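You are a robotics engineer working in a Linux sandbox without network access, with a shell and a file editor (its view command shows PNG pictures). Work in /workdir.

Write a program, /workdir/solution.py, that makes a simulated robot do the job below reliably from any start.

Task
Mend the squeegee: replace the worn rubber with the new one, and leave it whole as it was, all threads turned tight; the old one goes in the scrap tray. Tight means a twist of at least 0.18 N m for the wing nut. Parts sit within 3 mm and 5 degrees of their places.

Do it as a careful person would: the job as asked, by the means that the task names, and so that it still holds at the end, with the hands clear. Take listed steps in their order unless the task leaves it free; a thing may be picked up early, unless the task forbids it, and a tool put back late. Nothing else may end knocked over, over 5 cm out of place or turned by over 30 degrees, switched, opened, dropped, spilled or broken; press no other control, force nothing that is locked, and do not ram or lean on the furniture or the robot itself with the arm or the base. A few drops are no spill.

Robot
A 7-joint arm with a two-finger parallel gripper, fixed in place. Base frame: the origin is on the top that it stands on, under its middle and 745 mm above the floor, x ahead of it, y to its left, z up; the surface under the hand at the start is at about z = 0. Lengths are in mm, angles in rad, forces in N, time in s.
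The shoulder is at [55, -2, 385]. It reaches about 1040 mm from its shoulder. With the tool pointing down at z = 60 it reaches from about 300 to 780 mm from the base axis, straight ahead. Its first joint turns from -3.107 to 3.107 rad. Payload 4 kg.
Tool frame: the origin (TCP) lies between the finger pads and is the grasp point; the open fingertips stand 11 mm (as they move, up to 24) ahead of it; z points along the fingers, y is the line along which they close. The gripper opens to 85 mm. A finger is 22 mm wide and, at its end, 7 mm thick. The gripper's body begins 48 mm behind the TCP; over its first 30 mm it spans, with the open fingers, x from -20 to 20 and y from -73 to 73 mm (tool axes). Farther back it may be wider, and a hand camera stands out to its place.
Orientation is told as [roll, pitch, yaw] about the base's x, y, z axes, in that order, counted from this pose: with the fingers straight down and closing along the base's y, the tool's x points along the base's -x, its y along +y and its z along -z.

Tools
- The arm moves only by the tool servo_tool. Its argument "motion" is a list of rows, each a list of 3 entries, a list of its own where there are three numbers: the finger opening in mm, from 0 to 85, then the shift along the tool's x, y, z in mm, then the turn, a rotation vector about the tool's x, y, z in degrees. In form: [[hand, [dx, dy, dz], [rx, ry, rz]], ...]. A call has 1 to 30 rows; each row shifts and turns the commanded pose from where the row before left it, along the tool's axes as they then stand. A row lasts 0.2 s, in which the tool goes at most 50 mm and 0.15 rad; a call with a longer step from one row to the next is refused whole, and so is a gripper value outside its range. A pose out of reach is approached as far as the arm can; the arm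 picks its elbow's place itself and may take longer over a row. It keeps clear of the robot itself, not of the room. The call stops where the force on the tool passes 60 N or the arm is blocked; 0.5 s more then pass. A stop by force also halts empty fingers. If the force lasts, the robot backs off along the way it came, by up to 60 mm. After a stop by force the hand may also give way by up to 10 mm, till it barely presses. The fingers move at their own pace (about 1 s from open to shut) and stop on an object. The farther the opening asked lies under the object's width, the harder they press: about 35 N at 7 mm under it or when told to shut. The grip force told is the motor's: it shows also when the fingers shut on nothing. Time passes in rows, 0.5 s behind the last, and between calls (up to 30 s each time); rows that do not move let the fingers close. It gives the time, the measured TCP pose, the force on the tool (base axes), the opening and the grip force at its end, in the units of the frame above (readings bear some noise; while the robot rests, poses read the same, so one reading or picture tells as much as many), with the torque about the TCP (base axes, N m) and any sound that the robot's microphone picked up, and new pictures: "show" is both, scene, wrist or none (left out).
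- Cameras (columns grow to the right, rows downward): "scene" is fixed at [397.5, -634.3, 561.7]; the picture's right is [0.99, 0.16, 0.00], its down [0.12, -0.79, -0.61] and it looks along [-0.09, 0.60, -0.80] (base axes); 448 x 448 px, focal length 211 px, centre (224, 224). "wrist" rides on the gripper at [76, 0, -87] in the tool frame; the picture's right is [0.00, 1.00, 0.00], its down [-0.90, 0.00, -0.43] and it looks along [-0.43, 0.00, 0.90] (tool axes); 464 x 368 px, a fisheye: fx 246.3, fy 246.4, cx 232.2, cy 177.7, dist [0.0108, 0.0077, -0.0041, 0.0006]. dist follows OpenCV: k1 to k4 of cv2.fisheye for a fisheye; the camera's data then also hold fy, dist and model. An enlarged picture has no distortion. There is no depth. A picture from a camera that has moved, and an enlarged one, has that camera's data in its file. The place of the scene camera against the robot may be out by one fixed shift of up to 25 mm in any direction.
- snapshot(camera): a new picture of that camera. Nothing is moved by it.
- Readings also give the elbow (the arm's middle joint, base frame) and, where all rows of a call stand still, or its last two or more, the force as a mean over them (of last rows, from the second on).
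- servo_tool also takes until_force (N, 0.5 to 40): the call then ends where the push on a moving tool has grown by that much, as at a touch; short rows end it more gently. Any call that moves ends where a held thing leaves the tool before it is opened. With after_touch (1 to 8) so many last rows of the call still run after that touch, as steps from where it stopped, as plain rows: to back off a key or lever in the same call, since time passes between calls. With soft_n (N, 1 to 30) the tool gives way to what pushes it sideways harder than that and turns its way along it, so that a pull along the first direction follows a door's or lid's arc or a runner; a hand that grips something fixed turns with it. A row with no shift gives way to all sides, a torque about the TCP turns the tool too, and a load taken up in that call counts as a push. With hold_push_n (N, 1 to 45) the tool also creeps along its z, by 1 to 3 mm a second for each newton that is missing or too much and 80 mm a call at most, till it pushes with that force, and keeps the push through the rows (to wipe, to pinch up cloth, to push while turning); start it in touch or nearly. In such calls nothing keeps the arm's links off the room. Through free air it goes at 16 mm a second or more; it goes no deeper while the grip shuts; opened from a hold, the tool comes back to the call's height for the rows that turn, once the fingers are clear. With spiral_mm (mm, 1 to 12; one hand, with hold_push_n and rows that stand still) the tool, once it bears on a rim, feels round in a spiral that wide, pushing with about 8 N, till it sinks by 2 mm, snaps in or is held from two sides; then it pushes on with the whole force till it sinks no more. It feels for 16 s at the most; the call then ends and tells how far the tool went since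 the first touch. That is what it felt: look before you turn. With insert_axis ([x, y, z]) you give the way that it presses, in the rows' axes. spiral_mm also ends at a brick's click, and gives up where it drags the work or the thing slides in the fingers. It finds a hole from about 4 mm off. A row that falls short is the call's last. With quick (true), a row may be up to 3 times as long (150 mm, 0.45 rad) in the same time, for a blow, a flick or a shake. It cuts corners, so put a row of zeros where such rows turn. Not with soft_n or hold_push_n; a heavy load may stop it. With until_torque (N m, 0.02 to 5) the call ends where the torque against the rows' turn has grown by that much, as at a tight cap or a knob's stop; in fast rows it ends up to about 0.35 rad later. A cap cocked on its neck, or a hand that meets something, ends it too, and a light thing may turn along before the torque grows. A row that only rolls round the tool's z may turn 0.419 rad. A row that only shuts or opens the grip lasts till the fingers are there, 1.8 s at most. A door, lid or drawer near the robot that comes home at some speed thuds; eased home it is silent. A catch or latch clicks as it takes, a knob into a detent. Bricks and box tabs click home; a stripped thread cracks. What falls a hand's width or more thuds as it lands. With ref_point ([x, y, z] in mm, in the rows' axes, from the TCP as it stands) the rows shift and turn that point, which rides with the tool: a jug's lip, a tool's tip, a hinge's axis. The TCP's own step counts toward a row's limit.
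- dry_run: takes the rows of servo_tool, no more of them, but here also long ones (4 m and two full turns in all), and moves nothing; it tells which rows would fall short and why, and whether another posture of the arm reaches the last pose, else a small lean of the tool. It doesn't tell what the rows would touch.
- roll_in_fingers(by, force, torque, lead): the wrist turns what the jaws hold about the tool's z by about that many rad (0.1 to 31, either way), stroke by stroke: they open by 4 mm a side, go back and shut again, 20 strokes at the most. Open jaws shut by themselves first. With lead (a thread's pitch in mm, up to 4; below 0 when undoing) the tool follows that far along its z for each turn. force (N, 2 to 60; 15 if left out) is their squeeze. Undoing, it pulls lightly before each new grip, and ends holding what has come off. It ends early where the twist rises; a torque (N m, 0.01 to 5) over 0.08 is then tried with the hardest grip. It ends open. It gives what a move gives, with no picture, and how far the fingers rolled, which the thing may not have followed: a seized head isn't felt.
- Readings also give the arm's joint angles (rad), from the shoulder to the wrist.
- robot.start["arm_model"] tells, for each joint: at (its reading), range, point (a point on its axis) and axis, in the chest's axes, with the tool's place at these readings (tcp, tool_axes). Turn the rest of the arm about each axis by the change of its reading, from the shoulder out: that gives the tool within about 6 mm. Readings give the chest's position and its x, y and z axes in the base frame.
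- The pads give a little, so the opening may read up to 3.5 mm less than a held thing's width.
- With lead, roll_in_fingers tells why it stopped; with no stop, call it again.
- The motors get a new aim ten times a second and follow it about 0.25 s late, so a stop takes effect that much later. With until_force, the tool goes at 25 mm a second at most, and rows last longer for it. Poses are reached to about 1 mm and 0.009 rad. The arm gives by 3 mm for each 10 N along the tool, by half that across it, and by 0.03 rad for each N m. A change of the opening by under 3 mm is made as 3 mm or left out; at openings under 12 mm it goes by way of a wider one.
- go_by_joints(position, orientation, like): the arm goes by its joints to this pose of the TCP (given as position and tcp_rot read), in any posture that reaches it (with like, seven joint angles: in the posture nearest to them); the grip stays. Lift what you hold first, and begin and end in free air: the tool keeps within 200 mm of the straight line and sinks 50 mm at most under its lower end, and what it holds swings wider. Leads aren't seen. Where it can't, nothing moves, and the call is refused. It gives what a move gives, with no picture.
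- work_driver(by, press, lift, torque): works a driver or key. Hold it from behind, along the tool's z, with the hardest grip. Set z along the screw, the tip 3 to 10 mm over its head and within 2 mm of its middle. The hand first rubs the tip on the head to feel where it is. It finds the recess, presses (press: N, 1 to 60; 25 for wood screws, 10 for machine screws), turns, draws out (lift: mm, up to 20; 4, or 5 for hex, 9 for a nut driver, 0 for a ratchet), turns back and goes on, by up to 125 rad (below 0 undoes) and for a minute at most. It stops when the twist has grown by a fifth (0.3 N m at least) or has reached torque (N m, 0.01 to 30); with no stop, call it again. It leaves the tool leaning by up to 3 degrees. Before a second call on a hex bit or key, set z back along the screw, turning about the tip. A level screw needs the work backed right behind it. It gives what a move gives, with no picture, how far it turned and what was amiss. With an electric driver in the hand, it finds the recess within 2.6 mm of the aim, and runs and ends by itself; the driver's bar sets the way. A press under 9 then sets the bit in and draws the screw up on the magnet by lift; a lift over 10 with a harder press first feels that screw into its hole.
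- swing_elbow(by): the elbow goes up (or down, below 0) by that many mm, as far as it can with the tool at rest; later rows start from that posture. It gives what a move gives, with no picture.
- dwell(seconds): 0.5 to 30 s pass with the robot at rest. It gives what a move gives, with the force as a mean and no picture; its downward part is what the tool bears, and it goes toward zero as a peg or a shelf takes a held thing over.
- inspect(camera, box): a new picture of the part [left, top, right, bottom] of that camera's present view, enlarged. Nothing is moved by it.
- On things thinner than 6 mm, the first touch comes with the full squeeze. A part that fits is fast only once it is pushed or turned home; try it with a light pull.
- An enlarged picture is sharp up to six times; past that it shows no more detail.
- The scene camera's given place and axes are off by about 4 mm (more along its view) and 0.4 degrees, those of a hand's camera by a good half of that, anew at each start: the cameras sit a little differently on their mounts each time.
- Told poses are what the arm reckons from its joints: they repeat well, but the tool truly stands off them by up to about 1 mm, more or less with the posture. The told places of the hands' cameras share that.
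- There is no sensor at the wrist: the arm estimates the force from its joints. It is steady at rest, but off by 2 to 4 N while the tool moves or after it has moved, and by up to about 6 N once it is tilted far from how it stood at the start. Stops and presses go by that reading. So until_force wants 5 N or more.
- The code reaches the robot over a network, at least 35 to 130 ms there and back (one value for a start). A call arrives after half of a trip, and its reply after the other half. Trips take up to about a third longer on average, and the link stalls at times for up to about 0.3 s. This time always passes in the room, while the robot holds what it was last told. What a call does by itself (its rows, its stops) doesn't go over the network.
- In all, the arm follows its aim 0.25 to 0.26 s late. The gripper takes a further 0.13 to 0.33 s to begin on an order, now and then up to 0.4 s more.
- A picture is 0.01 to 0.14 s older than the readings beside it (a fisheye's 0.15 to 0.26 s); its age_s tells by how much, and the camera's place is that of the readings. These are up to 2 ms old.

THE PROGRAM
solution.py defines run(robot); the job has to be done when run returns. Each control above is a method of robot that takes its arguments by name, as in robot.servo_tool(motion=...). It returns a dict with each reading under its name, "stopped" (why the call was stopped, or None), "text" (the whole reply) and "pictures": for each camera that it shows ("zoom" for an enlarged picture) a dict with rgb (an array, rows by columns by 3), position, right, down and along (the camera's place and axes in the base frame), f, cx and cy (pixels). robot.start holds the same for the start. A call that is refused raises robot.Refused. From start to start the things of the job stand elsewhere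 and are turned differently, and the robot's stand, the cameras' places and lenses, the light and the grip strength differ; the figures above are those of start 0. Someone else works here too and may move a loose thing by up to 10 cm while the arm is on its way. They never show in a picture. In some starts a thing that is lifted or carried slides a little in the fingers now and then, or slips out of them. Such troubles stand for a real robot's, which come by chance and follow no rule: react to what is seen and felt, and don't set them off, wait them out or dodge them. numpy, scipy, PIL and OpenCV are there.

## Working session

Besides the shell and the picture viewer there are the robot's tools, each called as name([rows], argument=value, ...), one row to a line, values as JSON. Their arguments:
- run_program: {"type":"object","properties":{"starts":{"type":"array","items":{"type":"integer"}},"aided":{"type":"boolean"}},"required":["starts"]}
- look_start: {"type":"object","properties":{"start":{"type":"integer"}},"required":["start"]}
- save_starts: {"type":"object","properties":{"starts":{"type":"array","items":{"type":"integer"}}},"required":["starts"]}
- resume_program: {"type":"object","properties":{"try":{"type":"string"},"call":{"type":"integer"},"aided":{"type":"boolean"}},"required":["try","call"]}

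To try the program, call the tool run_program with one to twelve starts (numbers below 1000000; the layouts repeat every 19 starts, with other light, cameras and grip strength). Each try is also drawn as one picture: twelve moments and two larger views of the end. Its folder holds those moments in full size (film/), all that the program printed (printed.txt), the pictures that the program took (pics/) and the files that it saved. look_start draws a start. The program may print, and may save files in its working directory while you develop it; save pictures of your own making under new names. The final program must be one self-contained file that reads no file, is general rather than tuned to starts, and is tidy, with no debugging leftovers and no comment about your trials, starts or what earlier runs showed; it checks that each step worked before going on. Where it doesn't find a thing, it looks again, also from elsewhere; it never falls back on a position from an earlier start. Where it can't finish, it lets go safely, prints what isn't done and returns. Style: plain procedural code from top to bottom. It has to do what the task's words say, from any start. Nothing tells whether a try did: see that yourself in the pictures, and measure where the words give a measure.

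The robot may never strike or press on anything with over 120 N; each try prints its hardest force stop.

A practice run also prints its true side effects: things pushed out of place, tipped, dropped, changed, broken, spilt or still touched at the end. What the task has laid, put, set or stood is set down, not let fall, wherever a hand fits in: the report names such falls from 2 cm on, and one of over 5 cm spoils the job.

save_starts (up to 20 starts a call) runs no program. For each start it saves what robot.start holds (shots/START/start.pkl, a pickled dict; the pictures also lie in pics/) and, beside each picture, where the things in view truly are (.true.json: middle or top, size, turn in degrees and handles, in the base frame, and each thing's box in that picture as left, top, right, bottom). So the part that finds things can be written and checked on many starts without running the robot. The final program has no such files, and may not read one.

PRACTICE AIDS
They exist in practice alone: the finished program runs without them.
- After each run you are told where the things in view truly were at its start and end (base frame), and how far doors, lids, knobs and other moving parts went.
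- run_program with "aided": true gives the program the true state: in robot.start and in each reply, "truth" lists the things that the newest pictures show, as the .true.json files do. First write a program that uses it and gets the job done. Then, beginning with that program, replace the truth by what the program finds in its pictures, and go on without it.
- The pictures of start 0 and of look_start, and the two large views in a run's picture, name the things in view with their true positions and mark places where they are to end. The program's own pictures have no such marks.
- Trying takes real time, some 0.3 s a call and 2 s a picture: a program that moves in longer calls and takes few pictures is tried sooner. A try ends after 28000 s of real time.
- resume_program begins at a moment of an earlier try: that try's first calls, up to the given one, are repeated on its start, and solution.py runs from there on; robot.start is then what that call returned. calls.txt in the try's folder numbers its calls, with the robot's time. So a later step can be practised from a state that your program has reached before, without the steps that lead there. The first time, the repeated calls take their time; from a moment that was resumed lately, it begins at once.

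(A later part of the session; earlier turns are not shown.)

```bash
cd /workdir && cat p2.py
```

```text
# Shapes. A shape has edge samples (point, direction, radius if it is the outline of something round, group),
# colour samples (point, colour) and convex solids (planes) that hide what lies behind them.

def shape(groups=(), faces=(), solids=()):
    edges = [np.c_[e[:, :7], np.full(len(e), k)] for k, group in enumerate(groups) for e in group]
    return {"edges": np.vstack([np.zeros((0, 8)), *edges]), "faces": np.vstack([np.zeros((0, 4)), *faces]), "solids": list(solids)}


def placed(part, T):
    edges, faces, back = part["edges"], part["faces"], np.linalg.inv(T)
    return {"edges": np.c_[apply(T, edges[:, :3]), edges[:, 3:6] @ T[:3, :3].T, edges[:, 6:]],
            "faces": np.c_[apply(T, faces[:, :3]), faces[:, 3]], "solids": [planes @ back for planes in part["solids"]]}


def joined(*parts):
    groups = [[p["edges"][p["edges"][:, 7] == k]] for p in parts for k in np.unique(p["edges"][:, 7])]
    return shape(groups, [p["faces"] for p in parts], [s for p in parts for s in p["solids"]])


def solid(points):
    return np.unique(np.round(ConvexHull(points).equations, 6), axis=0)


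def block(xs, ys, zs):
    return solid([[x, y, z] for x in xs for y in ys for z in zs])


def straight(a, b, n, radius=0.0):
    a, b = np.array(a, float), np.array(b, float)
    part = (np.arange(n)[:, None] + 0.5) / n
    return np.c_[a + (b - a) * part, np.tile((b - a) / np.linalg.norm(b - a), (n, 1)), radius * np.ones(n)]


def ring(centre, radius, n):
    a = (np.arange(n) + 0.5) * 2 * math.pi / n
    return np.c_[centre + radius * np.c_[np.cos(a), np.sin(a), 0 * a], -np.sin(a), np.cos(a), 0 * a, 0 * a]


def round_outline(a, b, n, radius):
    return np.vstack([straight(a, b, n, radius), straight(a, b, n, -radius)])


def patch(xs, ys, z, colour):
    return np.array([[x, y, z, colour] for x in xs for y in ys], float)


def slab_shape(name, ys, thickness, bore, lanes, colour, levels):
    """A strip with three holes; its origin is under the middle hole."""
    sides = [straight([-110, y, z], [110, y, z], 22 if z else 11) for y in ys for z in (0, thickness)]
    ends = [straight([x, ys[0], z], [x, ys[1], z], 10 if z else 4) for x in (-110, 110) for z in (0, thickness)]
    holes = [ring([x, 0, thickness], bore, 12) for x in STUDS]
    brim = block((-110.8, 110.8), (ys[0] - 0.8, ys[1] + 0.8), (thickness - 1.2, thickness - 0.6))
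    stances = [shift(0, 0, z) for z in (0, 20, 42)] + [shift(0, 0, 25) @ turn(a, b, 0) for a, b in ((0.4, 0), (-0.4, 0), (0, 0.3), (0, -0.3))]
    if ys[1] - ys[0] < 3 * thickness:
        stances.append(shift(0, 0, -ys[0]) @ turn(math.pi / 2, 0, 0))
    part = shape([sides, ends, holes], [patch((-100, -55, -20, 20, 55, 100), lanes, thickness, colour)],
                 [block((-110, 110), ys, (0, thickness)), brim])
    return dict(part, name=name, width=ys[1] - ys[0], middle=(ys[0] + ys[1]) / 2, span=110, cell=2.5, distance=115, sure=0.55,
                freedom=[6, 6, 12, 0.25, 0.12, 0.05], stances=stances, levels=levels)


def hub_shape():
    """The round part of a wing nut; its origin is the middle of its underside."""
    top, foot = ring([0, 0, HUB], 5.45, 16), ring(STILL, 6.9, 16)
    return shape([[ring([0, 0, HUB], 3.2, 24), ring(STILL, 3.2, 24)], [top, foot, round_outline(STILL, [0, 0, HUB], 4, np.linspace(6.7, 5.6, 4))]],
                 [], [solid(np.vstack([top, foot])[:, :3])])


def nut_shape():
    wings = []
    for side in (-1, 1):
        rims = [np.array([[side * x, y, z] for x, z in WING]) for y in (-1.8, 1.8)]
        edges = [straight(a, b, math.ceil(np.linalg.norm(b - a) / 2.5)) for rim in rims for a, b in zip(rim, rim[1:])]
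        wings.append(shape([edges], [], [solid(np.vstack(rims))]))
    stances = [shift(0, 0, z) @ T for z in (0, 28, 48) for T in (np.eye(4), shift(0, 0, 7) @ turn(1.71, 0, 0))]
    return dict(joined(hub_shape(), *wings), name="a wing nut", span=17, cell=0.7, distance=76, sure=0.5,
                freedom=[3, 3, 3, 0.12, 0.12, 0.12], stances=stances, levels=(0.0, NUT_SEAT))


def stud_shape():
    """A stud where it comes through the bar; its origin is level with the bar's top."""
    tip = ring([0, 0, STUD_TOP - NUT_SEAT], 2.05, 24)
    return shape([[ring(STILL, 3.35, 64)], [tip, round_outline([0, 0, 1], [0, 0, 6], 6, 3.0)]], [],
                 [solid(np.vstack([ring(STILL, 2.9, 12), ring([0, 0, 6.5], 2.9, 12), tip])[:, :3])])


def body_shape():
    """The squeegee without rubber, bar and nuts; its origin is on the table under the middle stud."""
    plate = [straight([-110, -14, PLATE], [110, -14, PLATE], 30)] + [straight([x, -14, PLATE], [x, 28, PLATE], 12) for x in (-110, 110)]
    studs = [e for x in STUDS for e in (ring([x, 0, STUD_TOP], 2.05, 12), round_outline([x, 0, 26], [x, 0, STUD_TOP - 2], 10, 3.0))]
    solids = [block((-110, 110), (-14, 85), (16, PLATE)), block((-110, 110), (30, 85), (PLATE, 52))]
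    solids += [solid(np.vstack([ring([x, 0, z], 2.9, 8) for z in (PLATE, STUD_TOP)])[:, :3]) for x in STUDS]
    return shape([plate, studs], [patch(np.linspace(-95, 95, 8), (42, 57, 72), 52, ORANGE)], solids)


def tray_shape():
    sides = [straight([-125, y, 25], [125, y, 25], 20) for y in (-55, 55)]
    ends = [straight([x, -45, 25], [x, 45, 25], 10) for x in (-135, 135)]
    faces = [patch(np.linspace(-120, 120, 7), (-47, 47), 22, RED), patch((-127, 127), (-25, 0, 25), 22, RED)]
    return dict(shape([sides, ends], faces), name="the scrap tray", span=135, cell=4.0, distance=200, sure=0.4,
                freedom=[8, 8, 0, 0, 0, 0.06], stances=[np.eye(4)], levels=(0.0,))


def whole_shape():
    """The squeegee as it looks from afar."""
    sides = [straight([-105, y, z], [105, y, z], 20) for y, z in ((-12, NUT_SEAT), (12, NUT_SEAT), (-36, BAR_SEAT))]
    ends = [straight([x, a, z], [x, b, z], 6) for x in (-110, 110) for a, b, z in ((-12, 12, NUT_SEAT), (-36, -14, BAR_SEAT))]
    faces = [patch(np.linspace(-95, 95, 8), (45, 70), 52, ORANGE), patch((-103, -45, -30, 30, 45, 103), (-5, 5), NUT_SEAT, GREY)]
    return dict(shape([sides, ends], faces), span=110, cell=3.0)


def hand_corners(opening):
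    """Corners of the pads, the links and the gripper's body, in the tool frame."""
    tip, gap = tip_length(opening), opening / 2
    pad = [(11, gap, tip), (11, gap + 7, tip), (11, gap, tip - 38), (11, gap + 7, tip - 38)]
    link = [(8, gap + 4, tip - 12), (8, gap + 13, tip - 18), (16, gap + 4, tip - 45), (16, gap + 18, tip - 40), (20, 10, -60), (20, 50 + 0.27 * opening, -55)]
    pieces = [[[x * s, y * side, z] for x, y, z in piece for s in (-1, 1)] for piece in (pad, link) for side in (-1, 1)]
    return pieces + [[[x, y, z] for x in (-20, 20) for y in (-45, 45) for z in (-80, -48)]]


def hand_outline(opening):
    """The outermost points of the fingertips, the gripper, the wrist and the camera, in the tool frame."""
    tip, gap = tip_length(opening), opening / 2
    fingers = [(max(11, back / 2.5), gap + np.interp(back, [8, 16, 40], [7, 12, 18]), tip - back) for back in range(0, 41, 8)]
    rims = [(11, gap, tip), *fingers, (20, 50 + 0.27 * opening, -48), (40, 40, -130), (40, 40, -240)]
    camera = [[x, y, z] for x in (60, 105) for y in (-45, 45) for z in (-75, -120)]
    return np.array([[x * s, y * side, z] for x, y, z in rims for s in (-1, 0, 1) for side in (-1, 1)] + camera)


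GREY, GREEN, ORANGE, RED = range(4)
STUDS = (-75.0, 0.0, 75.0)
TRAY_FLOOR, PLATE, BAR_SEAT, NUT_SEAT, STUD_TOP, HUB = 4.0, 24.0, 33.0, 45.0, 52.8, 9.6
WING = ((6.4, 2.2), (11.7, 4.4), (16.8, 11.9), (16.2, 16.5), (14.5, 18.4), (11.0, 18.5), (9.5, 17.0), (5.3, 9.4))
BAR = slab_shape("the clamp bar", (-12, 12), 12, 3.4, (-6, 6), GREY, (0.0, BAR_SEAT))
NEW_RUBBER = slab_shape("the new rubber", (-36, 14), 9, 3.5, (-28, -11, 8), GREEN, (0.0, PLATE))
OLD_RUBBER = slab_shape("the worn rubber", (-36, 14), 9, 3.5, (-11, 8), ORANGE, (0.0, TRAY_FLOOR, PLATE))
NUT = nut_shape()
STUD = stud_shape()
BODY = body_shape()
WHOLE = whole_shape()
TRAY = tray_shape()


# Seeing.

eyes = {}


def set_up_cameras(pictures):
    """Notes where the cameras are, and their colour cast, as most of the room is grey."""
    for camera, picture in pictures.items():
        rgb = picture["rgb"].reshape(-1, 3).astype(np.float32) + 1
        rgb = rgb[rgb.mean(1) > np.median(rgb.mean(1))]
        eyes[camera] = {"gains": np.median(rgb.mean(1, keepdims=True) / rgb, axis=0), "error": np.eye(4)}
        eyes[camera]["wide"] = make_view(picture, camera)
    eyes["wrist"]["in tool"] = np.linalg.inv(here()) @ eyes["wrist"]["wide"]["told"]


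def make_view(picture, camera):
    axes = Rotation.from_matrix(np.c_[picture["right"], picture["down"], picture["along"]]).as_matrix()
    return {"rgb": cv2.GaussianBlur(picture["rgb"].astype(np.float32) * eyes[camera]["gains"], (0, 0), 0.9),
            "camera": camera, "told": pose(picture["position"], axes), "f": picture["f"],
            "middle": np.array([picture["cx"], picture["cy"]]) - 0.5, "fisheye": picture.get("model") == "fisheye",
            "hidden": [solid(apply(here(), piece)) for piece in hand_corners(arm["reply"]["grip_width"])]}


def wide_view(camera):
    arm["reply"] = arm["robot"].dwell(seconds=0.5)
    return make_view(arm["robot"].snapshot(camera=camera)["pictures"][camera], camera)


def look(points, camera="wrist"):
    """An enlarged view that holds the points."""
    arm["reply"] = arm["robot"].dwell(seconds=0.5)
    wide = eyes[camera]["wide"]
    pixels = project(dict(wide, told=here() @ eyes[camera]["in tool"]) if camera == "wrist" else wide, points)
    size = np.array(wide["rgb"].shape[1::-1])
    low = np.clip(pixels.min(0) - 4, 0, size - 40)
    high = np.clip(pixels.max(0) + 4, low + 40, size)
    reply = arm["robot"].inspect(camera=camera, box=[int(edge) for edge in (*low, *high)])
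    return make_view(reply["pictures"]["zoom"], camera)


def around(T, radius):
    return ring(T[:3, 3], radius, 16)[:, :3]


def camera_of(view):
    return view["told"] @ eyes[view["camera"]]["error"]


def project(view, points):
    p = apply(np.linalg.inv(camera_of(view)), points)
    depth = np.maximum(p[..., 2:], 1e-3)
    if view["fisheye"]:
        aside = np.linalg.norm(p[..., :2], axis=-1, keepdims=True) + 1e-9
        depth = aside / np.arctan2(aside, p[..., 2:])
    return view["middle"] + view["f"] * p[..., :2] / depth


def sample(view, points):
    """The colours at a grid of points in space."""
    pixels = np.clip(project(view, points), -9, 9999).astype(np.float32)
    return cv2.remap(view["rgb"], pixels, None, cv2.INTER_LINEAR, borderMode=cv2.BORDER_REPLICATE)


def colour_classes(rgb):
    r, g, b = np.moveaxis(rgb + 4.0, -1, 0)
    grey = np.maximum(np.maximum(r, g), b) < 1.45 * np.minimum(np.minimum(r, g), b)
    green, orange = (g > 1.35 * r) & (g > 1.2 * b), (r > 1.33 * g) & (r > 2.2 * b) & (g > 1.35 * b)
    return np.stack([grey, green, orange, (r > 2.0 * g) & (g < 1.35 * b)]).astype(np.float32)


def unhidden(points, eye, solids):
    clear = np.ones(len(points), bool)
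    for planes in solids:
        rate = (eye - points) @ planes[:, :3].T
        cross = -(points @ planes[:, :3].T + planes[:, 3] + 0.15) / np.where(np.abs(rate) < 1e-9, 1e-9, rate)
        clear &= np.where(rate <= -1e-9, cross, 0.0).max(1, initial=0.0) >= np.where(rate > -1e-9, cross, 1.0).min(1)
    return clear


def in_picture(view, points):
    pixels = project(view, points)
    return np.all((pixels > 3) & (pixels < np.array(view["rgb"].shape[1::-1]) - 4), axis=-1)


def visible(part, T, view, framed=True):
    """The part's samples that the view shows, in the base frame. Edges gain their normal across the line of sight."""
    world, eye = placed(part, T), camera_of(view)[:3, 3]
    edges, faces = world["edges"], world["faces"]
    across = np.cross(edges[:, 3:6], edges[:, :3] - eye) / np.linalg.norm(edges[:, :3] - eye, axis=1, keepdims=True)
    sine = np.linalg.norm(across, axis=1, keepdims=True) + 1e-9
    edges = np.c_[edges[:, :3] + edges[:, 6:7] * across / sine, edges[:, 3:6], across / sine, edges[:, 7]][sine[:, 0] > 0.2]
    points = np.vstack([edges[:, :3], faces[:, :3]])
    keep = unhidden(points, eye, world["solids"] + (view["hidden"] if framed else []))
    if framed:
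        keep &= in_picture(view, points)
    return edges[keep[:len(edges)]], faces[keep[len(edges):]]


def edge_offsets(view, edges, reach):
    """For each edge sample, how far off (mm) the picture's likeliest edge lies, and a weight from 0 to 1."""
    points, along, across = edges[:, :3], edges[:, 3:6], edges[:, 6:9]
    pixel = np.median(np.linalg.norm(points - camera_of(view)[:3, 3], axis=1)) / view["f"]
    reach = max(reach, 1.2 * pixel)
    pixel = max(pixel, reach / 12)
    steps = np.arange(-math.ceil(2.2 * reach / pixel) - 2, math.ceil(2.2 * reach / pixel) + 3) * pixel
    lines = [sample(view, (points + side * pixel * along)[:, None] + steps[:, None] * across[:, None]) for side in (-1.5, 0, 1.5)]
    profile = sum(lines) / 3
    slope = np.linalg.norm(profile[:, 2:] - profile[:, :-2], axis=2) / 2
    sideways = np.linalg.norm(lines[2] - lines[0], axis=2)[:, 1:-1] / 3
    strength = edge_strength(slope, profile[:, 1:-1]) * (slope ** 2 / (slope ** 2 + sideways ** 2 + 1e-6)) ** 2
    before, at, after = slope[:, :-2], slope[:, 1:-1], slope[:, 2:]
    offset = steps[2:-2] + pixel * np.clip((after - before) / np.maximum(4 * at - 2 * before - 2 * after, 1e-6), -0.5, 0.5)
    weight = strength[:, 1:-1] * ((at >= before) & (at > after)) * np.exp(-0.5 * (offset / reach) ** 2)
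    best = np.arange(len(points)), (weight * at ** 0.3).argmax(1)
    return offset[best], weight[best]


def edge_strength(slope, rgb):
    return np.tanh((slope / (rgb.mean(-1) + 40) / 0.03) ** 1.5)


def refine(part, guess, views, freedom, reaches):
    """Fits the part's edges to the views. freedom tells how far (mm, rad; part's axes) the guess may be out."""
    T = guess
    for reach in reaches:
        H = np.diag((np.array(freedom) + 1e-6) ** -2.0)
        pull = -H @ untwist(np.linalg.inv(guess) @ T)
        for view in views:
            edges, _ = visible(part, T, view)
            if len(edges):
                offset, weight = edge_offsets(view, edges, reach)
                normal = edges[:, 6:9] @ T[:3, :3]
                J = np.c_[normal, np.cross(apply(np.linalg.inv(T), edges[:, :3]), normal)]
                H = H + J.T @ (J * weight[:, None]) / (2 * reach) ** 2
                pull = pull + J.T @ (weight * offset) / (2 * reach) ** 2
        T = T @ twist(np.linalg.solve(H, pull))
    return T


def agreement(part, T, views, reach=0.35):
    """How well the views bear out the part at this pose, from 0 to 1. Each group of edges has to be there."""
    weights, groups, colours = [], [], []
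    for view in views:
        edges, faces = visible(part, T, view)
        if len(edges):
            weights += list(edge_offsets(view, edges, reach)[1])
            groups += list(edges[:, 9])
        if len(faces):
            colours += list(colour_classes(sample(view, faces[None, :, :3])[0])[faces[:, 3].astype(int), np.arange(len(faces))])
    weights, groups = np.array(weights), np.array(groups)
    means = [weights[groups == k].mean() + 0.01 for k in set(groups) if np.sum(groups == k) >= 5]
    if not means:
        return 0.0
    return float(np.exp(np.mean(np.log(means))) * min(1.0, len(weights) / 30) * (np.mean(colours) if colours else 1.0))


def plan_maps(view, centre, cells, cell):
    """The view laid on a level plane: twelve maps of edges by direction, then one for each colour."""
    ticks = (np.arange(3 * (2 * cells + 1)) - 3 * cells - 1) * cell / 3
    grid = centre + np.stack(np.broadcast_arrays(ticks[None], ticks[:, None], 0.0), -1)
    rgb, inside, near = cv2.GaussianBlur(sample(view, grid), (0, 0), 0.7), in_picture(view, grid), np.ones((3, 3))
    gx, gy = (cv2.Sobel(rgb, cv2.CV_32F, d, 1 - d, scale=0.125) for d in (1, 0))
    xx, yy, xy = (gx * gx).sum(2), (gy * gy).sum(2), (gx * gy).sum(2)
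    slope, normal = np.sqrt(xx + yy), np.arctan2(2 * xy, xx - yy)
    strength = edge_strength(slope, rgb) * (slope > 0.7 * cv2.dilate(slope, near)) * inside
    edges = np.stack([cv2.dilate(strength * np.maximum(-np.cos(normal - k * math.pi / 6), 0) ** 3, near) for k in range(12)])
    maps = np.concatenate([edges - 0.5 * edges.mean(0), colour_classes(rgb) * inside]).astype(np.float32)
    return np.stack([cv2.GaussianBlur(m, (0, 0), 2.0)[1::3, 1::3] for m in maps])


def sweep(part, guesses, view, reach, cell, count):
    """Slides each guess level by up to reach, and gives the likeliest distinct poses."""
    centre, eye = np.mean([T[:3, 3] for T in guesses], axis=0), camera_of(view)[:3, 3]
    slack = math.ceil(reach / cell)
    size = math.ceil(1.5 * np.linalg.norm(part["edges"][:, :3], axis=1).max() / cell)
    windows = np.lib.stride_tricks.sliding_window_view(plan_maps(view, centre, slack + size, cell), (2 * slack + 1,) * 2, axis=(1, 2))

    def on_plane(points):
        return (eye + (points - eye) * (centre[2] - eye[2]) / (points[:, 2:] - eye[2]) - centre)[:, :2] / cell

    def mean_map(layers, samples):
        x, y = np.clip(np.round(on_plane(samples[:, :3])).astype(int) + size, 0, 2 * size).T
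        return windows[layers.astype(int), y, x].mean(0)

    found = []
    for T in guesses:
        edges, faces = visible(part, T, view, framed=False)
        way = on_plane(edges[:, :3] + edges[:, 3:6]) - on_plane(edges[:, :3])
        layers = np.round(np.arctan2(way[:, 1], way[:, 0]) * 12 / math.pi) % 12
        groups = [edges[:, 9] == k for k in set(edges[:, 9])]
        score = np.exp(np.mean([np.log(np.maximum(mean_map(layers[g], edges[g]), 0) + 0.08) for g in groups], axis=0))
        if len(faces):
            score *= mean_map(12 + faces[:, 3], faces)
        peaks = np.argwhere((score >= cv2.dilate(score, np.ones((3, 3)))) & (score > 0.6 * score.max()))
        for y, x in peaks[np.argsort(-score[tuple(peaks.T)])[:3]]:
            step = (np.array([x, y]) - slack) * cell * (T[2, 3] - eye[2]) / (centre[2] - eye[2])
            found.append((score[y, x], shift(*step, 0) @ T))
    chosen, marks = [], part["edges"][::7, :3]
    for _, T in sorted(found, key=first, reverse=True):
        if len(chosen) < count and all(np.abs(apply(T, marks) - apply(other, marks)).max() > 3.5 * cell for other in chosen):
            chosen.append(T)
    return chosen


def spun(part, T, stances=(np.eye(4),)):
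    """Guesses for a part near T that may be turned any way about the vertical."""
    return [flat(T[:3, 3], a) @ stance for stance in stances for a in np.arange(0, 2 * math.pi, 2.6 * part["cell"] / part["span"])]


def polish(part, T, views, freedom, reach):
    """Fits, and fits again from places near by while that agrees better. Gives the agreement and the pose."""
    def fitted(guess):
        found = refine(part, guess, views, freedom, np.geomspace(reach, 0.3, 7))
        return agreement(part, found, views), found

    best = fitted(T)
    for _ in range(4):
        other = max((fitted(best[1] @ twist(side * step)) for step in np.diag(freedom) if step.any() for side in (-0.5, 0.5)), key=first)
        if other[0] < best[0] + 0.02:
            break
        best = other
    return best


def best_fit(part, guesses, view, reach, cell, freedom, tries=8):
    """Sweeps and fits the likeliest places. Gives the agreement and the pose."""
    fits = [refine(part, T, [view], freedom, np.geomspace(1.3 * cell, 0.4, 7)) for T in sweep(part, guesses, view, reach, cell, tries)]
    fits.sort(key=lambda T: -agreement(part, T, [view], 0.6))
    return max((polish(part, T, [view], freedom, cell) for T in fits[:2]), key=first, default=(0.0, guesses[0]))


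def colour_spots(view, colour):
    """Places within the arm's reach that show a patch of this colour, the clearest first."""
    ticks = np.arange(-900, 901, 6.0)
    grid = np.stack(np.broadcast_arrays(ticks[None], ticks[:, None], 25.0), -1)
    mask = colour_classes(sample(view, grid))[colour] * in_picture(view, grid).astype(np.float32)
    score = cv2.GaussianBlur(mask, (0, 0), 8) - cv2.GaussianBlur(mask, (0, 0), 32)
    peaks = (score >= cv2.dilate(score, np.ones((25, 25)))) & (score > 0.06) & (np.linalg.norm(grid, axis=2) < 950)
    return [shift(x, y, 0) for x, y, _ in grid[peaks][np.argsort(-score[peaks])]]
```

```bash
cd /workdir && sed -n 1,480p p3.py
```

```text
# Getting about. The bench's frame is the squeegee's: x along the bar, y toward the handle and the card behind it.

bench = {}
STAND = [block((-115, 120), (-160, 160), (0, 110)), block((-20, 140), (-80, 80), (0, 450))]
KEEP_OUT, KNUCKLES = block((-160, 148), (-236, 236), (-50, 170)), [[0, y, -42] for y in (-48, 0, 48)]
JIG = [block((-138, 138), (-24, 112), (0, 16)), block((-127, -111), (12, 100), (0, 34)), block((111, 127), (12, 100), (0, 34))]
CARD = solid([[x, y, z] for x in (-320, 380) for y, z in ((120, 0), (210, 275), (450, 275), (450, 0))])
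UNDER_LIP = block((-115, 115), (-56, 0), (-5, 22))
STATION = shape(solids=[*JIG, *BODY["solids"], CARD])
CARRY_HEIGHT = STUD_TOP + 6


def at(x, y, z):
    return bench["frame"] @ shift(x, y, z)


def on_bench(T):
    return np.linalg.inv(bench["frame"]) @ T


def in_work_area(T):
    x, y, _ = on_bench(T)[:3, 3]
    return -540 < x < 500 and -350 < y < 150 and 180 < np.linalg.norm(T[:2, 3] - arm["shoulder"][:2]) < 920


def obstacles(but):
    things = [placed(thing, thing["pose"]) for thing in bench["things"] if thing is not but]
    return STAND + [planes for part in (placed(STATION, bench["frame"]), *things) for planes in part["solids"]]


def gaps(points, solids):
    """About how far the points keep from each solid."""
    return np.array([(points @ planes[:, :3].T + planes[:, 3]).max(1).min() for planes in solids])


def leeway(T):
    """How far the arm is from what it can't do: reach farther or nearer, meet its stand, or pass over its shoulder."""
    wrist = wrist_centre(T)
    reach = np.linalg.norm(wrist)
    return np.r_[714 - reach, reach - 256, gaps(apply(T, KNUCKLES), [KEEP_OUT]), np.linalg.norm(wrist - 420 * UP) - 375]


def clearance(T, opening, solids):
    points = apply(T, hand_outline(opening))
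    return min(points[:, 2].min(), gaps(points, solids).min())


def strain(T, opening, solids):
    """What speaks against a pose of the hand: its reach, the last joint's range and things in the way."""
    return np.maximum(4 - leeway(T), 0).sum() + 0.1 * wrist_roll(T) ** 4 + 3 * max(0.0, 1 - clearance(T, opening, solids))


def over(T, distance):
    """A pose of the open hand that points at T from that distance and lies along it, as upright as may be."""
    solids, out = obstacles(None), math.atan2(*(T[:2, 3] - arm["shoulder"][:2])[::-1])
    options = [(lean, flat(T[:3, 3], out) @ turn(0, -lean, 0) @ upright(STILL, yaw_of(T) - out + side) @ shift(0, 0, -distance))
               for lean in np.arange(-6, 13) * 0.05 for side in (0, math.pi)]
    return min(options, key=lambda option: 10 * abs(option[0]) + strain(option[1], 85, solids))[1]


def load_points():
    """Points of the held thing, in the tool frame."""
    return apply(arm["load"]["hold"], arm["load"]["edges"][:, :3]) if arm["load"] else np.zeros((0, 3))


def way_to(T, hand):
    """Poses that lead up, across and down to T, no higher and no wider than the things on the way ask."""
    A, step, ways = here(), 25.0 if arm["load"] else 40.0, []
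    solids, points = obstacles(arm["load"]), np.vstack([hand_outline(hand), load_points()])

    def room(P):
        return np.r_[gaps(apply(P, points), solids), leeway(P)]

    wanted = np.minimum(4, np.minimum(room(A), room(T)) - 0.5)
    for lift, bulge in sorted(itertools.product((0, 15, 35, 70, 120), (0, 30, 70, 120)), key=sum):
        high_a, high_b = (raised(P, max(A[2, 3], T[2, 3]) + lift - P[2, 3]) for P in (A, T))
        across = route(high_a, high_b, step, bulge)
        lack = np.maximum(wanted - np.min([room(P) for P in (high_a, *across)], axis=0), 0).sum()
        if not near(high_a, high_b, 12, 0.2):
            lack += max(0.0, 32 - min(apply(P, points)[:, 2].min() for P in (high_a, *across)))
        up, down = ([] if near(P, Q, 1, 1) else line(P, Q, step) for P, Q in ((A, high_a), (high_b, T)))
        ways.append((20 * lack + lift + bulge, up + across + down))
        if lack < 0.1:
            break
    return min(ways, key=first)[1]


def go_to(T, hand):
    """Tells whether the hand got to the pose."""
    if not run_rows(rows_through(way_to(T, hand), hand)) and not near(here(), T, 3, 0.03):
        move(T)
    return near(here(), T, 5, 0.06)


def untangle():
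    """Near its base the arm may turn its wrist or shoulder over. Then it takes up its usual posture, high above the table."""
    joints = arm["reply"]["joint angles"]
    if joints[1] > 0 and abs(joints[6] - present_roll()) < 1.5:
        return False
    T = facing(at(0, -150, 280)[:3, 3], 0.0)
    go_to(T, arm["hand"])
    if near(here(), T, 60, 4):
        with contextlib.suppress(arm["robot"].Refused):
            arm["reply"] = arm["robot"].go_by_joints(position=T[:3, 3].tolist(), orientation=[0.0, 0.0, lean_and_yaw(T)[1]],
                                                     like=[bearing(T), 0.6, 0.0, 1.4, 0.0, 1.15, 0.0])
    return True


def travel(T):
    untangle()
    go_to(T, 85)


# Finding things. A thing is a shape with the pose where it was seen last.

def spot_squeegee():
    """Looks with both cameras and yields where the squeegee seems to be; between looks the hand goes elsewhere, feeling its way."""
    lookout = raised(here(), max(0.0, 350 - here()[2, 3]))
    for swing in (0.0, 0.25, -0.25, 0.5, -0.5):
        for camera in ("scene", "wrist"):
            move(raised(turn(0, 0, swing) @ lookout, 80 if swing else 0), **({"until_force": 15} if swing else {}))
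            spots = colour_spots(wide_view(camera), ORANGE)[:3]
            fits = [best_fit(WHOLE, spun(WHOLE, spot, [shift(0, -50, 0)]), look(around(spot, 200), camera), 90, 3.0, [8, 8, 12, 0, 0, 0.06])
                    for spot in spots]
            score, T = max(fits, key=first, default=(0.0, None))
            if score > 0.42:
                yield flat([*T[:2, 3], 0], yaw_of(T))


def find_squeegee():
    for guess in spot_squeegee():
        bench.update(frame=guess, things=[])
        travel(over(at(0, -30, 0) @ turn(0, 0, math.pi / 2), 280))
        score, T = best_fit(WHOLE, spun(WHOLE, guess), look(around(at(0, 0, 40), 190)), 70, 3.0, [8, 8, 5, 0, 0, 0.06])
        if score > 0.45:
            bench["frame"] = flat([*T[:2, 3], 0], yaw_of(T))
            return
    raise RuntimeError("the squeegee is nowhere to be seen")


def assembly(rubber, *, bar=False, nuts=False):
    """The shape of the squeegee with these parts on it."""
    parts = [placed(rubber, shift(0, 0, PLATE))] if rubber else []
    parts += [placed(BAR, shift(0, 0, BAR_SEAT))] if bar else []
    return joined(*parts, *([placed(hub_shape(), shift(x, 0, NUT_SEAT)) for x in STUDS] if nuts else [BODY]))


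def calibrate():
    """Looks at the squeegee from four sides, which tells both where it is and how the hand's camera is mounted."""
    model, guess, views, sights = assembly(OLD_RUBBER, bar=True, nuts=True), bench["frame"], [], []
    marks = np.array([[x, 0, NUT_SEAT + HUB] for x in STUDS] + [[x, y, 40] for x in (-100, 100) for y in (-25, 12)])
    sides = [upright(at(0, 0, 125)[:3, 3], yaw_of(guess) + 0.3 + k * math.pi / 2) for k in range(4)]
    for T in sorted(sides, key=wrist_roll, reverse=present_roll() > 0):
        travel(T)
        view = look(apply(guess, 1.15 * marks))
        score, seen = best_fit(model, [guess @ shift(0, 0, z) @ turn(0, 0, a) for z in (-6, 0, 6) for a in (-0.03, 0, 0.03)],
                               view, 22, 1.5, [5, 5, 5, 0.004, 0.004, 0.02], 3)
        if score > 0.45:
            views.append(view)
            sights.append(project(view, apply(seen, marks)))
    if len(views) < 3:
        raise RuntimeError("the squeegee can't be made out well enough")

    def misses(x):
        eyes["wrist"]["error"], bench["frame"] = twist(x[:6]), guess @ flat([x[6], x[7], 0], x[8])
        errors = [(project(view, apply(bench["frame"], marks)) - sight).ravel() * 280 / view["f"] for view, sight in zip(views, sights)]
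        return np.concatenate([*errors, x[:6] / [2, 2, 4, 0.004, 0.004, 0.004]])

    misses(least_squares(misses, np.zeros(9), x_scale=[1, 1, 1, 0.01, 0.01, 0.01, 1, 1, 0.01]).x)


def measure_squeegee(model):
    """The squeegee has play in its jig. Measures it anew from both ends, and checks that it looks like the model."""
    views = []
    for T in sorted((upright(at(0, 0, 115)[:3, 3], yaw_of(bench["frame"]) + side) for side in (0, math.pi)), key=wrist_roll):
        travel(T)
        views.append(look(apply(bench["frame"], [[x, y, 40] for x in (-115, 115) for y in (-40, 40)])))
    score, T = polish(model, bench["frame"], views, [2.5, 2.5, 0, 0, 0, 0.015], 2.0)
    if score < 0.35:
        raise RuntimeError("the squeegee doesn't look as it should")
    bench["frame"] = T


def study(thing, guess):
    """Looks closely at the place from two sides. Gives how well the thing fits there, and its pose."""
    span, cell, distance, solids = thing["span"], thing["cell"], thing["distance"], obstacles(None)
    for _ in range(3):
        T, views = over(guess, distance), []
        sides = [T @ shift(0, side * (25 + 0.3 * distance), 0) for side in (-1, 1)]
        for P in (min(sides, key=lambda P: strain(P, 85, solids) + 0.02 * on_bench(P)[1, 3]), T):
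            travel(P)
            views.append(look(around(raised(guess, 8), span + 20 * cell)))
        level = pose(STILL, guess[:3, :3])
        _, found = best_fit(thing, spun(thing, guess, [level]), views[1], 24 * cell, cell, thing["freedom"])
        score, found = at_rest(thing, *polish(thing, found, views, thing["freedom"], cell), views)
        settled = np.linalg.norm(found[:3, 3] - guess[:3, 3]) < 8 * cell and abs(found[:3, 0] @ guess[:3, 0]) > 0.96
        if settled or score < 0.5 * thing["sure"]:
            break
        guess = found
    return score, found


def at_rest(thing, score, T, views):
    """A thing that seems about level, at a height where it can rest, is taken to rest there unless that fits worse."""
    level = min(thing["levels"], key=lambda z: abs(z - T[2, 3]))
    if tilt_of(T) > 0.25 or abs(level - T[2, 3]) > 4 * thing["cell"]:
        return score, T
    resting = polish(thing, flat([*T[:2, 3], level], yaw_of(T)), views, np.multiply(thing["freedom"], [1, 1, 0, 0, 0, 1]), thing["cell"])
    return resting if resting[0] > score - 0.07 else (score, T)


def is_other(thing, T):
    return any(other is not thing and other["name"] == thing["name"] and near(other["pose"], T, 12, 4) for other in bench["things"])


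def search(thing):
    """Goes over the table piece by piece, outward from where the thing was, and yields the likely poses."""
    cell = 1.4 * thing["cell"]
    x, y, _ = on_bench(thing["pose"])[:3, 3]
    offsets = sorted(itertools.product(range(-5, 6), repeat=2), key=np.linalg.norm)
    tiles = [at(x + 85 * cell * i, y + 85 * cell * j, 0) for i, j in offsets]
    for tile in list(filter(in_work_area, tiles))[:40]:
        height = min(2 * thing["distance"], 300)
        back = max(0.0, on_bench(tile)[1, 3] - 20)
        travel(over(tile @ shift(0, -back, 0) @ turn(0, 0, math.pi / 2), height))
        view = look(around(raised(tile, 20), 60 * cell + thing["span"]))
        guesses = spun(thing, tile, thing["stances"])
        fits = [refine(thing, T, [view], thing["freedom"], np.geomspace(1.3 * cell, 0.4, 7)) for T in sweep(thing, guesses, view, 50 * cell, cell, 16)]
        scored = [(agreement(thing, T, [view], 0.6), T) for T in fits if not is_other(thing, T)]
        for score, T in sorted(scored, key=first, reverse=True)[:2]:
            if score > 0.7 * thing["sure"]:
                yield T


def find(thing):
    """Looks for the thing where it was last, and else all over the table."""
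    for guess in itertools.chain([thing["pose"]], search(thing)):
        score, T = study(thing, guess)
        if score > thing["sure"] and not is_other(thing, T):
            alike_both_ways = thing.get("middle") == 0
            thing["pose"] = T @ turn(0, 0, math.pi) if alike_both_ways and T[:3, 0] @ thing["pose"][:3, 0] < 0 else T
            return thing["pose"]
    raise RuntimeError(f"{thing['name']} can't be found")


def add_thing(part, T):
    bench["things"].append(dict(part, pose=T, misses=[]))
    return bench["things"][-1]


def discover(part, colour):
    """Finds a thing for the first time, beginning where its colour shows."""
    travel(over(at(0, -120, 0) @ turn(0, 0, math.pi / 2), 300))
    spots = (spot for camera in ("wrist", "scene") for spot in colour_spots(wide_view(camera), colour))
    thing = add_thing(part, next(filter(in_work_area, spots), at(0, -150, 0)))
    find(thing)
    return thing


def bare_place(x, y, half_x, half_y):
    """The place nearest to the wanted one where the table is bare for so far to each side."""
    travel(over(at(x, y, 0) @ turn(0, 0, math.pi / 2), 220))
    view, cell = wide_view("wrist"), 3.0
    xs, ys = np.meshgrid(np.arange(-330, 331, cell), np.arange(-330, -20, cell))
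    grid = apply(bench["frame"], np.stack([xs, ys, 0 * xs], -1))
    rgb = cv2.GaussianBlur(sample(view, grid), (0, 0), 0.8)
    light = rgb.mean(2) + 20
    rough = cv2.morphologyEx(light, cv2.MORPH_GRADIENT, np.ones((3, 3))) > 0.12 * light
    busy = rough | (light < 0.55 * np.median(light)) | (colour_classes(rgb)[GREY] == 0) | ~in_picture(view, grid)
    for thing in bench["things"]:
        for px, py, _ in apply(on_bench(thing["pose"]), thing["edges"][::4, :3]):
            busy |= np.hypot(xs - px, ys - py) < 6
    crowd = cv2.boxFilter(np.pad(busy[1:-1, 1:-1], 1, constant_values=True).astype(np.float32), -1,
                          (2 * round(half_x / cell) + 1, 2 * round(half_y / cell) + 1), normalize=False, borderType=cv2.BORDER_REPLICATE)
    awkward = np.maximum(np.abs(np.linalg.norm(grid[..., :2] - arm["shoulder"][:2], axis=2) - 505) - 185, 0)
    best = np.argmin(np.hypot(xs - x, ys - y) + 15 * crowd + 5 * awkward)
    return at(xs.flat[best], ys.flat[best], 0)


# Taking and laying down. A held thing has its pose in the tool frame as "hold".

def in_reach(T, opening):
    above = T @ shift(0, 0, -36)
    poses = way_to(above, opening)[3::4] + [above, T]
    return "would fall short" not in arm["robot"].dry_run(motion=rows_through(poses[-30:], opening))


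def take(thing, grasps, widths):
    """Closes the fingers on the thing by the best grasp in reach, shunning those that missed. Tells whether they hold so much.

    A grasp is its drawback, the tool's pose in the thing's frame and the opening to come with."""
    def drawback(grasp):
        return grasp[0] + 12 * sum(near(thing["pose"] @ grasp[1], T, 0.3 * thing["span"], 4) for T in thing["misses"])

    untangle()
    best = sorted(grasps, key=drawback)[:60]
    _, grasp, opening = next((g for g in best if in_reach(thing["pose"] @ g[1], g[2])), best[0])
    T = thing["pose"] @ grasp
    if go_to(T @ shift(0, 0, -36), opening):
        move(T @ shift(0, 0, -16))
        if move(T, 2.0, until_force=7):
            move(here() @ shift(0, 0, -1))
        arm["load"], thing["hold"] = thing, np.linalg.inv(here()) @ thing["pose"]
        if near(here(), T, 4, 0.1) and widths[0] < grip(0) < widths[1]:
            thing["gripped"] = arm["reply"]["grip_width"]
            return True
        let_go(opening)
    thing["misses"].append(T)
    return False


def holding():
    """Whether the load is still between the fingers. If it isn't, the hand opens and draws back."""
    if arm["load"] and abs(arm["reply"]["grip_width"] - arm["load"]["gripped"]) > max(2.0, 0.15 * arm["load"]["gripped"]):
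        thing = arm["load"]
        let_go(arm["load"]["gripped"] + 12)
        x, y, z = on_bench(thing["pose"])[:3, 3]
        level = min(z, BAR_SEAT) if abs(x) < 110 and -36 < y < 85 else 0.0
        thing["pose"] = flat([*thing["pose"][:2, 3], level], yaw_of(thing["pose"]))
    return arm["load"] is not None


def let_go(opening):
    arm["load"]["pose"], arm["load"] = here() @ arm["load"]["hold"], None
    grip(min(opening, 85))
    move(raised(here() @ shift(0, 0, -20), 25), 20)


def give_up_load():
    """Lowers the load where it is till something bears it, and lets go."""
    if holding():
        move(raised(here(), -3 - apply(here(), load_points())[:, 2].min()), 4, until_force=7)
    if holding():
        let_go(arm["load"]["gripped"] + 12)


def lift(height):
    """Raises the load straight up till its lowest point is at that height."""
    move(raised(here(), max(0.0, height - apply(here(), load_points())[:, 2].min())), 8)
    return holding()


def carry(T):
    arrived = go_to(T, arm["hand"]) or holding() and untangle() and holding() and go_to(T, arm["hand"])
    return holding() and arrived


def lower(T, height, force):
    """Brings the tool down on T from that height till the load bears. Gives how far above T that was."""
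    move(raised(T, height + 3), 12)
    move(raised(T, height))
    move(raised(T, -3), max(1.0, (height + 3) / 28), until_force=force)
    return here()[2, 3] - T[2, 3]


def outline(thing):
    """Points of the thing, in the bench's frame."""
    return apply(on_bench(thing["pose"]), thing["edges"][:, :3])


def wedged(thing):
    """Whether the thing lies so near under the squeegee's lip that no finger fits behind it."""
    return gaps(outline(thing), [UNDER_LIP])[0] < 0 and outline(thing)[:, 2].min() < 4


def rake(thing):
    """Presses the shut fingertips on the thing and draws it away from the squeegee."""
    points, solids = outline(thing), obstacles(thing)
    (x, y, _), top = points.mean(0), min(points[:, 2].max(), 40)
    above = at(x, min(y, -49.5), top + 4 + tip_length(0))[:3, 3]
    T = min((upright(above, yaw_of(bench["frame"]) + side) for side in (-math.pi / 2, math.pi / 2)), key=lambda T: strain(T, 0, solids))
    untangle()
    if go_to(raised(T, 35), 0):
        move(T, 12)
        move(raised(T, -top - 4), 1.5, until_force=7)
        move(shift(*(-30 * bench["frame"][:3, 1])) @ here(), 3, hold_push_n=8)
        move(raised(here(), 35), 8)
        thing["pose"] = shift(*(-25 * bench["frame"][:3, 1])) @ thing["pose"]


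def check_hold(slab):
    """Measures how the slab lies in the fingers now. Tells whether it could be made out."""
    if not holding():
        return False
    squeeze = shift(0, slab["middle"], 0) @ np.diag([1, slab["gripped"] / slab["width"], 1, 1]) @ shift(0, -slab["middle"], 0)
    model, guess, freedom = placed(slab, squeeze), here() @ slab["hold"], [5, 1.5, 3, 0.03, 0.08, 0.015]
    score, T = polish(model, guess, [look(apply(guess, slab["edges"][:, :3]))], freedom, 2.5)
    if score < 0.8:
        slid = [guess @ shift(0, 0, z) @ turn(0, a, 0) for z in (-4, 0, 4) for a in np.arange(-6, 7) * 0.06]
        _, guess = best_fit(model, slid, wide_view("wrist"), 100, 2.0, freedom)
        score, T = max((score, T), polish(model, guess, [look(apply(guess, slab["edges"][:, :3]))], freedom, 2.5), key=first)
    if score > 0.6:
        slab["hold"] = np.linalg.inv(here()) @ T
    return score > 0.6


def slab_grasps(slab):
    """Grasps across the slab, each with its drawback."""
    for side, lean, along in itertools.product((0, math.pi), np.arange(-5, 6) * 0.08, np.arange(-75, 76, 15)):
        grasp = shift(along, slab["middle"], 1.6 + 11 * abs(math.sin(lean))) @ turn(0, lean, 0)
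        yield 15 * abs(lean) + abs(along) / 6, grasp @ upright([0, 0, tip_length(slab["width"] - 1)], side)


def slide_on_studs(slab, goal):
    """Feels the slab's holes onto the studs. Tells whether it went down."""
    height = STUD_TOP + 3 - goal[2, 3]
    for x, y, a in ((0, 0, 0), (1, 0, 0), (-1, 0, 0), (0, 1, 0), (0, -1, 0), (0, 0, 1), (0, 0, -1), (1, 1, 0), (-1, -1, 0), (1, -1, 0), (-1, 1, 0)):
        if not check_hold(slab):
            return False
        if lower(goal @ flat([1.3 * x, 1.3 * y, 0], 0.015 * a) @ np.linalg.inv(slab["hold"]), height, 10) < height - 12:
            return holding()
        if not lift(CARRY_HEIGHT):
            return False
    return False


def hover(slab, place):
    return carry(raised(place, CARRY_HEIGHT - place[2, 3]) @ np.linalg.inv(slab["hold"]))


def set_down(slab, place):
    """Lays the held slab down level at the place below it. Tells whether it came to rest there."""
    check_hold(slab)
    return holding() and lower(place @ np.linalg.inv(slab["hold"]), 30, 7) < 8 and holding()


def transfer(slab, goals):
    """Takes the slab to one of the goals, or else to the spare place. Tells whether it was laid at a goal."""
    S, solids, width = find(slab), obstacles(slab), slab["width"]
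    if wedged(slab) or tilt_of(S) > 1.0:
        rake(slab)
        return False
    opening, spares = width + (7 if near(S, at(0, 0, 30), 12, 4) else 11), [bench["spare"] @ turn(0, 0, a) for a in (0, math.pi)]

    def easiest(places, grasp):
        return min(((strain(T @ grasp, width, solids), T) for T in places), key=first)

    grasps = [(cost + strain(S @ G, opening, solids) + min(easiest(goals, G)[0], 25 + easiest(spares, G)[0]), G, opening)
              for cost, G in slab_grasps(slab)]
    if not take(slab, grasps, (width - 5, width + 3)) or not lift(CARRY_HEIGHT):
        return False
    (effort, goal), (_, spare) = (easiest(places, np.linalg.inv(slab["hold"])) for places in (goals, spares))
    laid = effort < 30 and hover(slab, goal) and (slide_on_studs if near(goal, at(0, 0, 30), 12, 4) else set_down)(slab, goal)
    if laid or holding() and lift(CARRY_HEIGHT) and hover(slab, spare) and set_down(slab, spare):
        let_go(width + 6)
    give_up_load()
    return laid


# The wing nuts. The fingers take a nut by its wings, with the TCP at NUT_GRIP above its underside.

NUT_GRIP, NUT_FREE, PITCH = 36.0, 51.3, 1.0
FIRM_TWIST = 0.33  # N m: the 0.18 asked for, and room for the noise of the reading


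def on_stud(N):
    x, y, z = on_bench(N)[:3, 3]
    return tilt_of(N) < 0.3 and z > NUT_SEAT - 3 and min(math.hypot(x - stud, y) for stud in STUDS) < 3.5


def take_by_wings(nut, level):
    nut["pose"] = flat([*nut["pose"][:2, 3], level], yaw_of(nut["pose"]))
    grasps = [upright([0, 0, NUT_GRIP], side) for side in (0, math.pi)]
    return take(nut, [(abs(wrist_roll(nut["pose"] @ G)), G, 16) for G in grasps], (2.0, 6.0))


def stroke(grip_point, way, pace=0.4, **options):
    """One stroke on a nut, undoing (way 1) or doing up (-1), after a new grip if the wrist needs one.

    The grip point follows the thread. Gives the reason of a stop, or None."""
    if way * present_roll() > 0.6:
        stop = run_rows([[42.0, STILL, STILL], *roll_rows(-way * math.pi, 0, 42)])
        stop = stop or run_rows([*rows_through([upright(grip_point, lean_and_yaw(here())[1])], 42), [42.0, STILL, STILL], [0.0, STILL, STILL]])
        if stop or not on_wings():
            return stop or "no grip"
    before = present_roll()
    angle = way * math.pi / 2 - before
    stop = run_rows(roll_rows(angle, angle * PITCH / (2 * math.pi), 0, pace), **options)
    grip_point[2] = max(grip_point[2] + (present_roll() - before) * PITCH / (2 * math.pi), NUT_SEAT + NUT_GRIP)
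```

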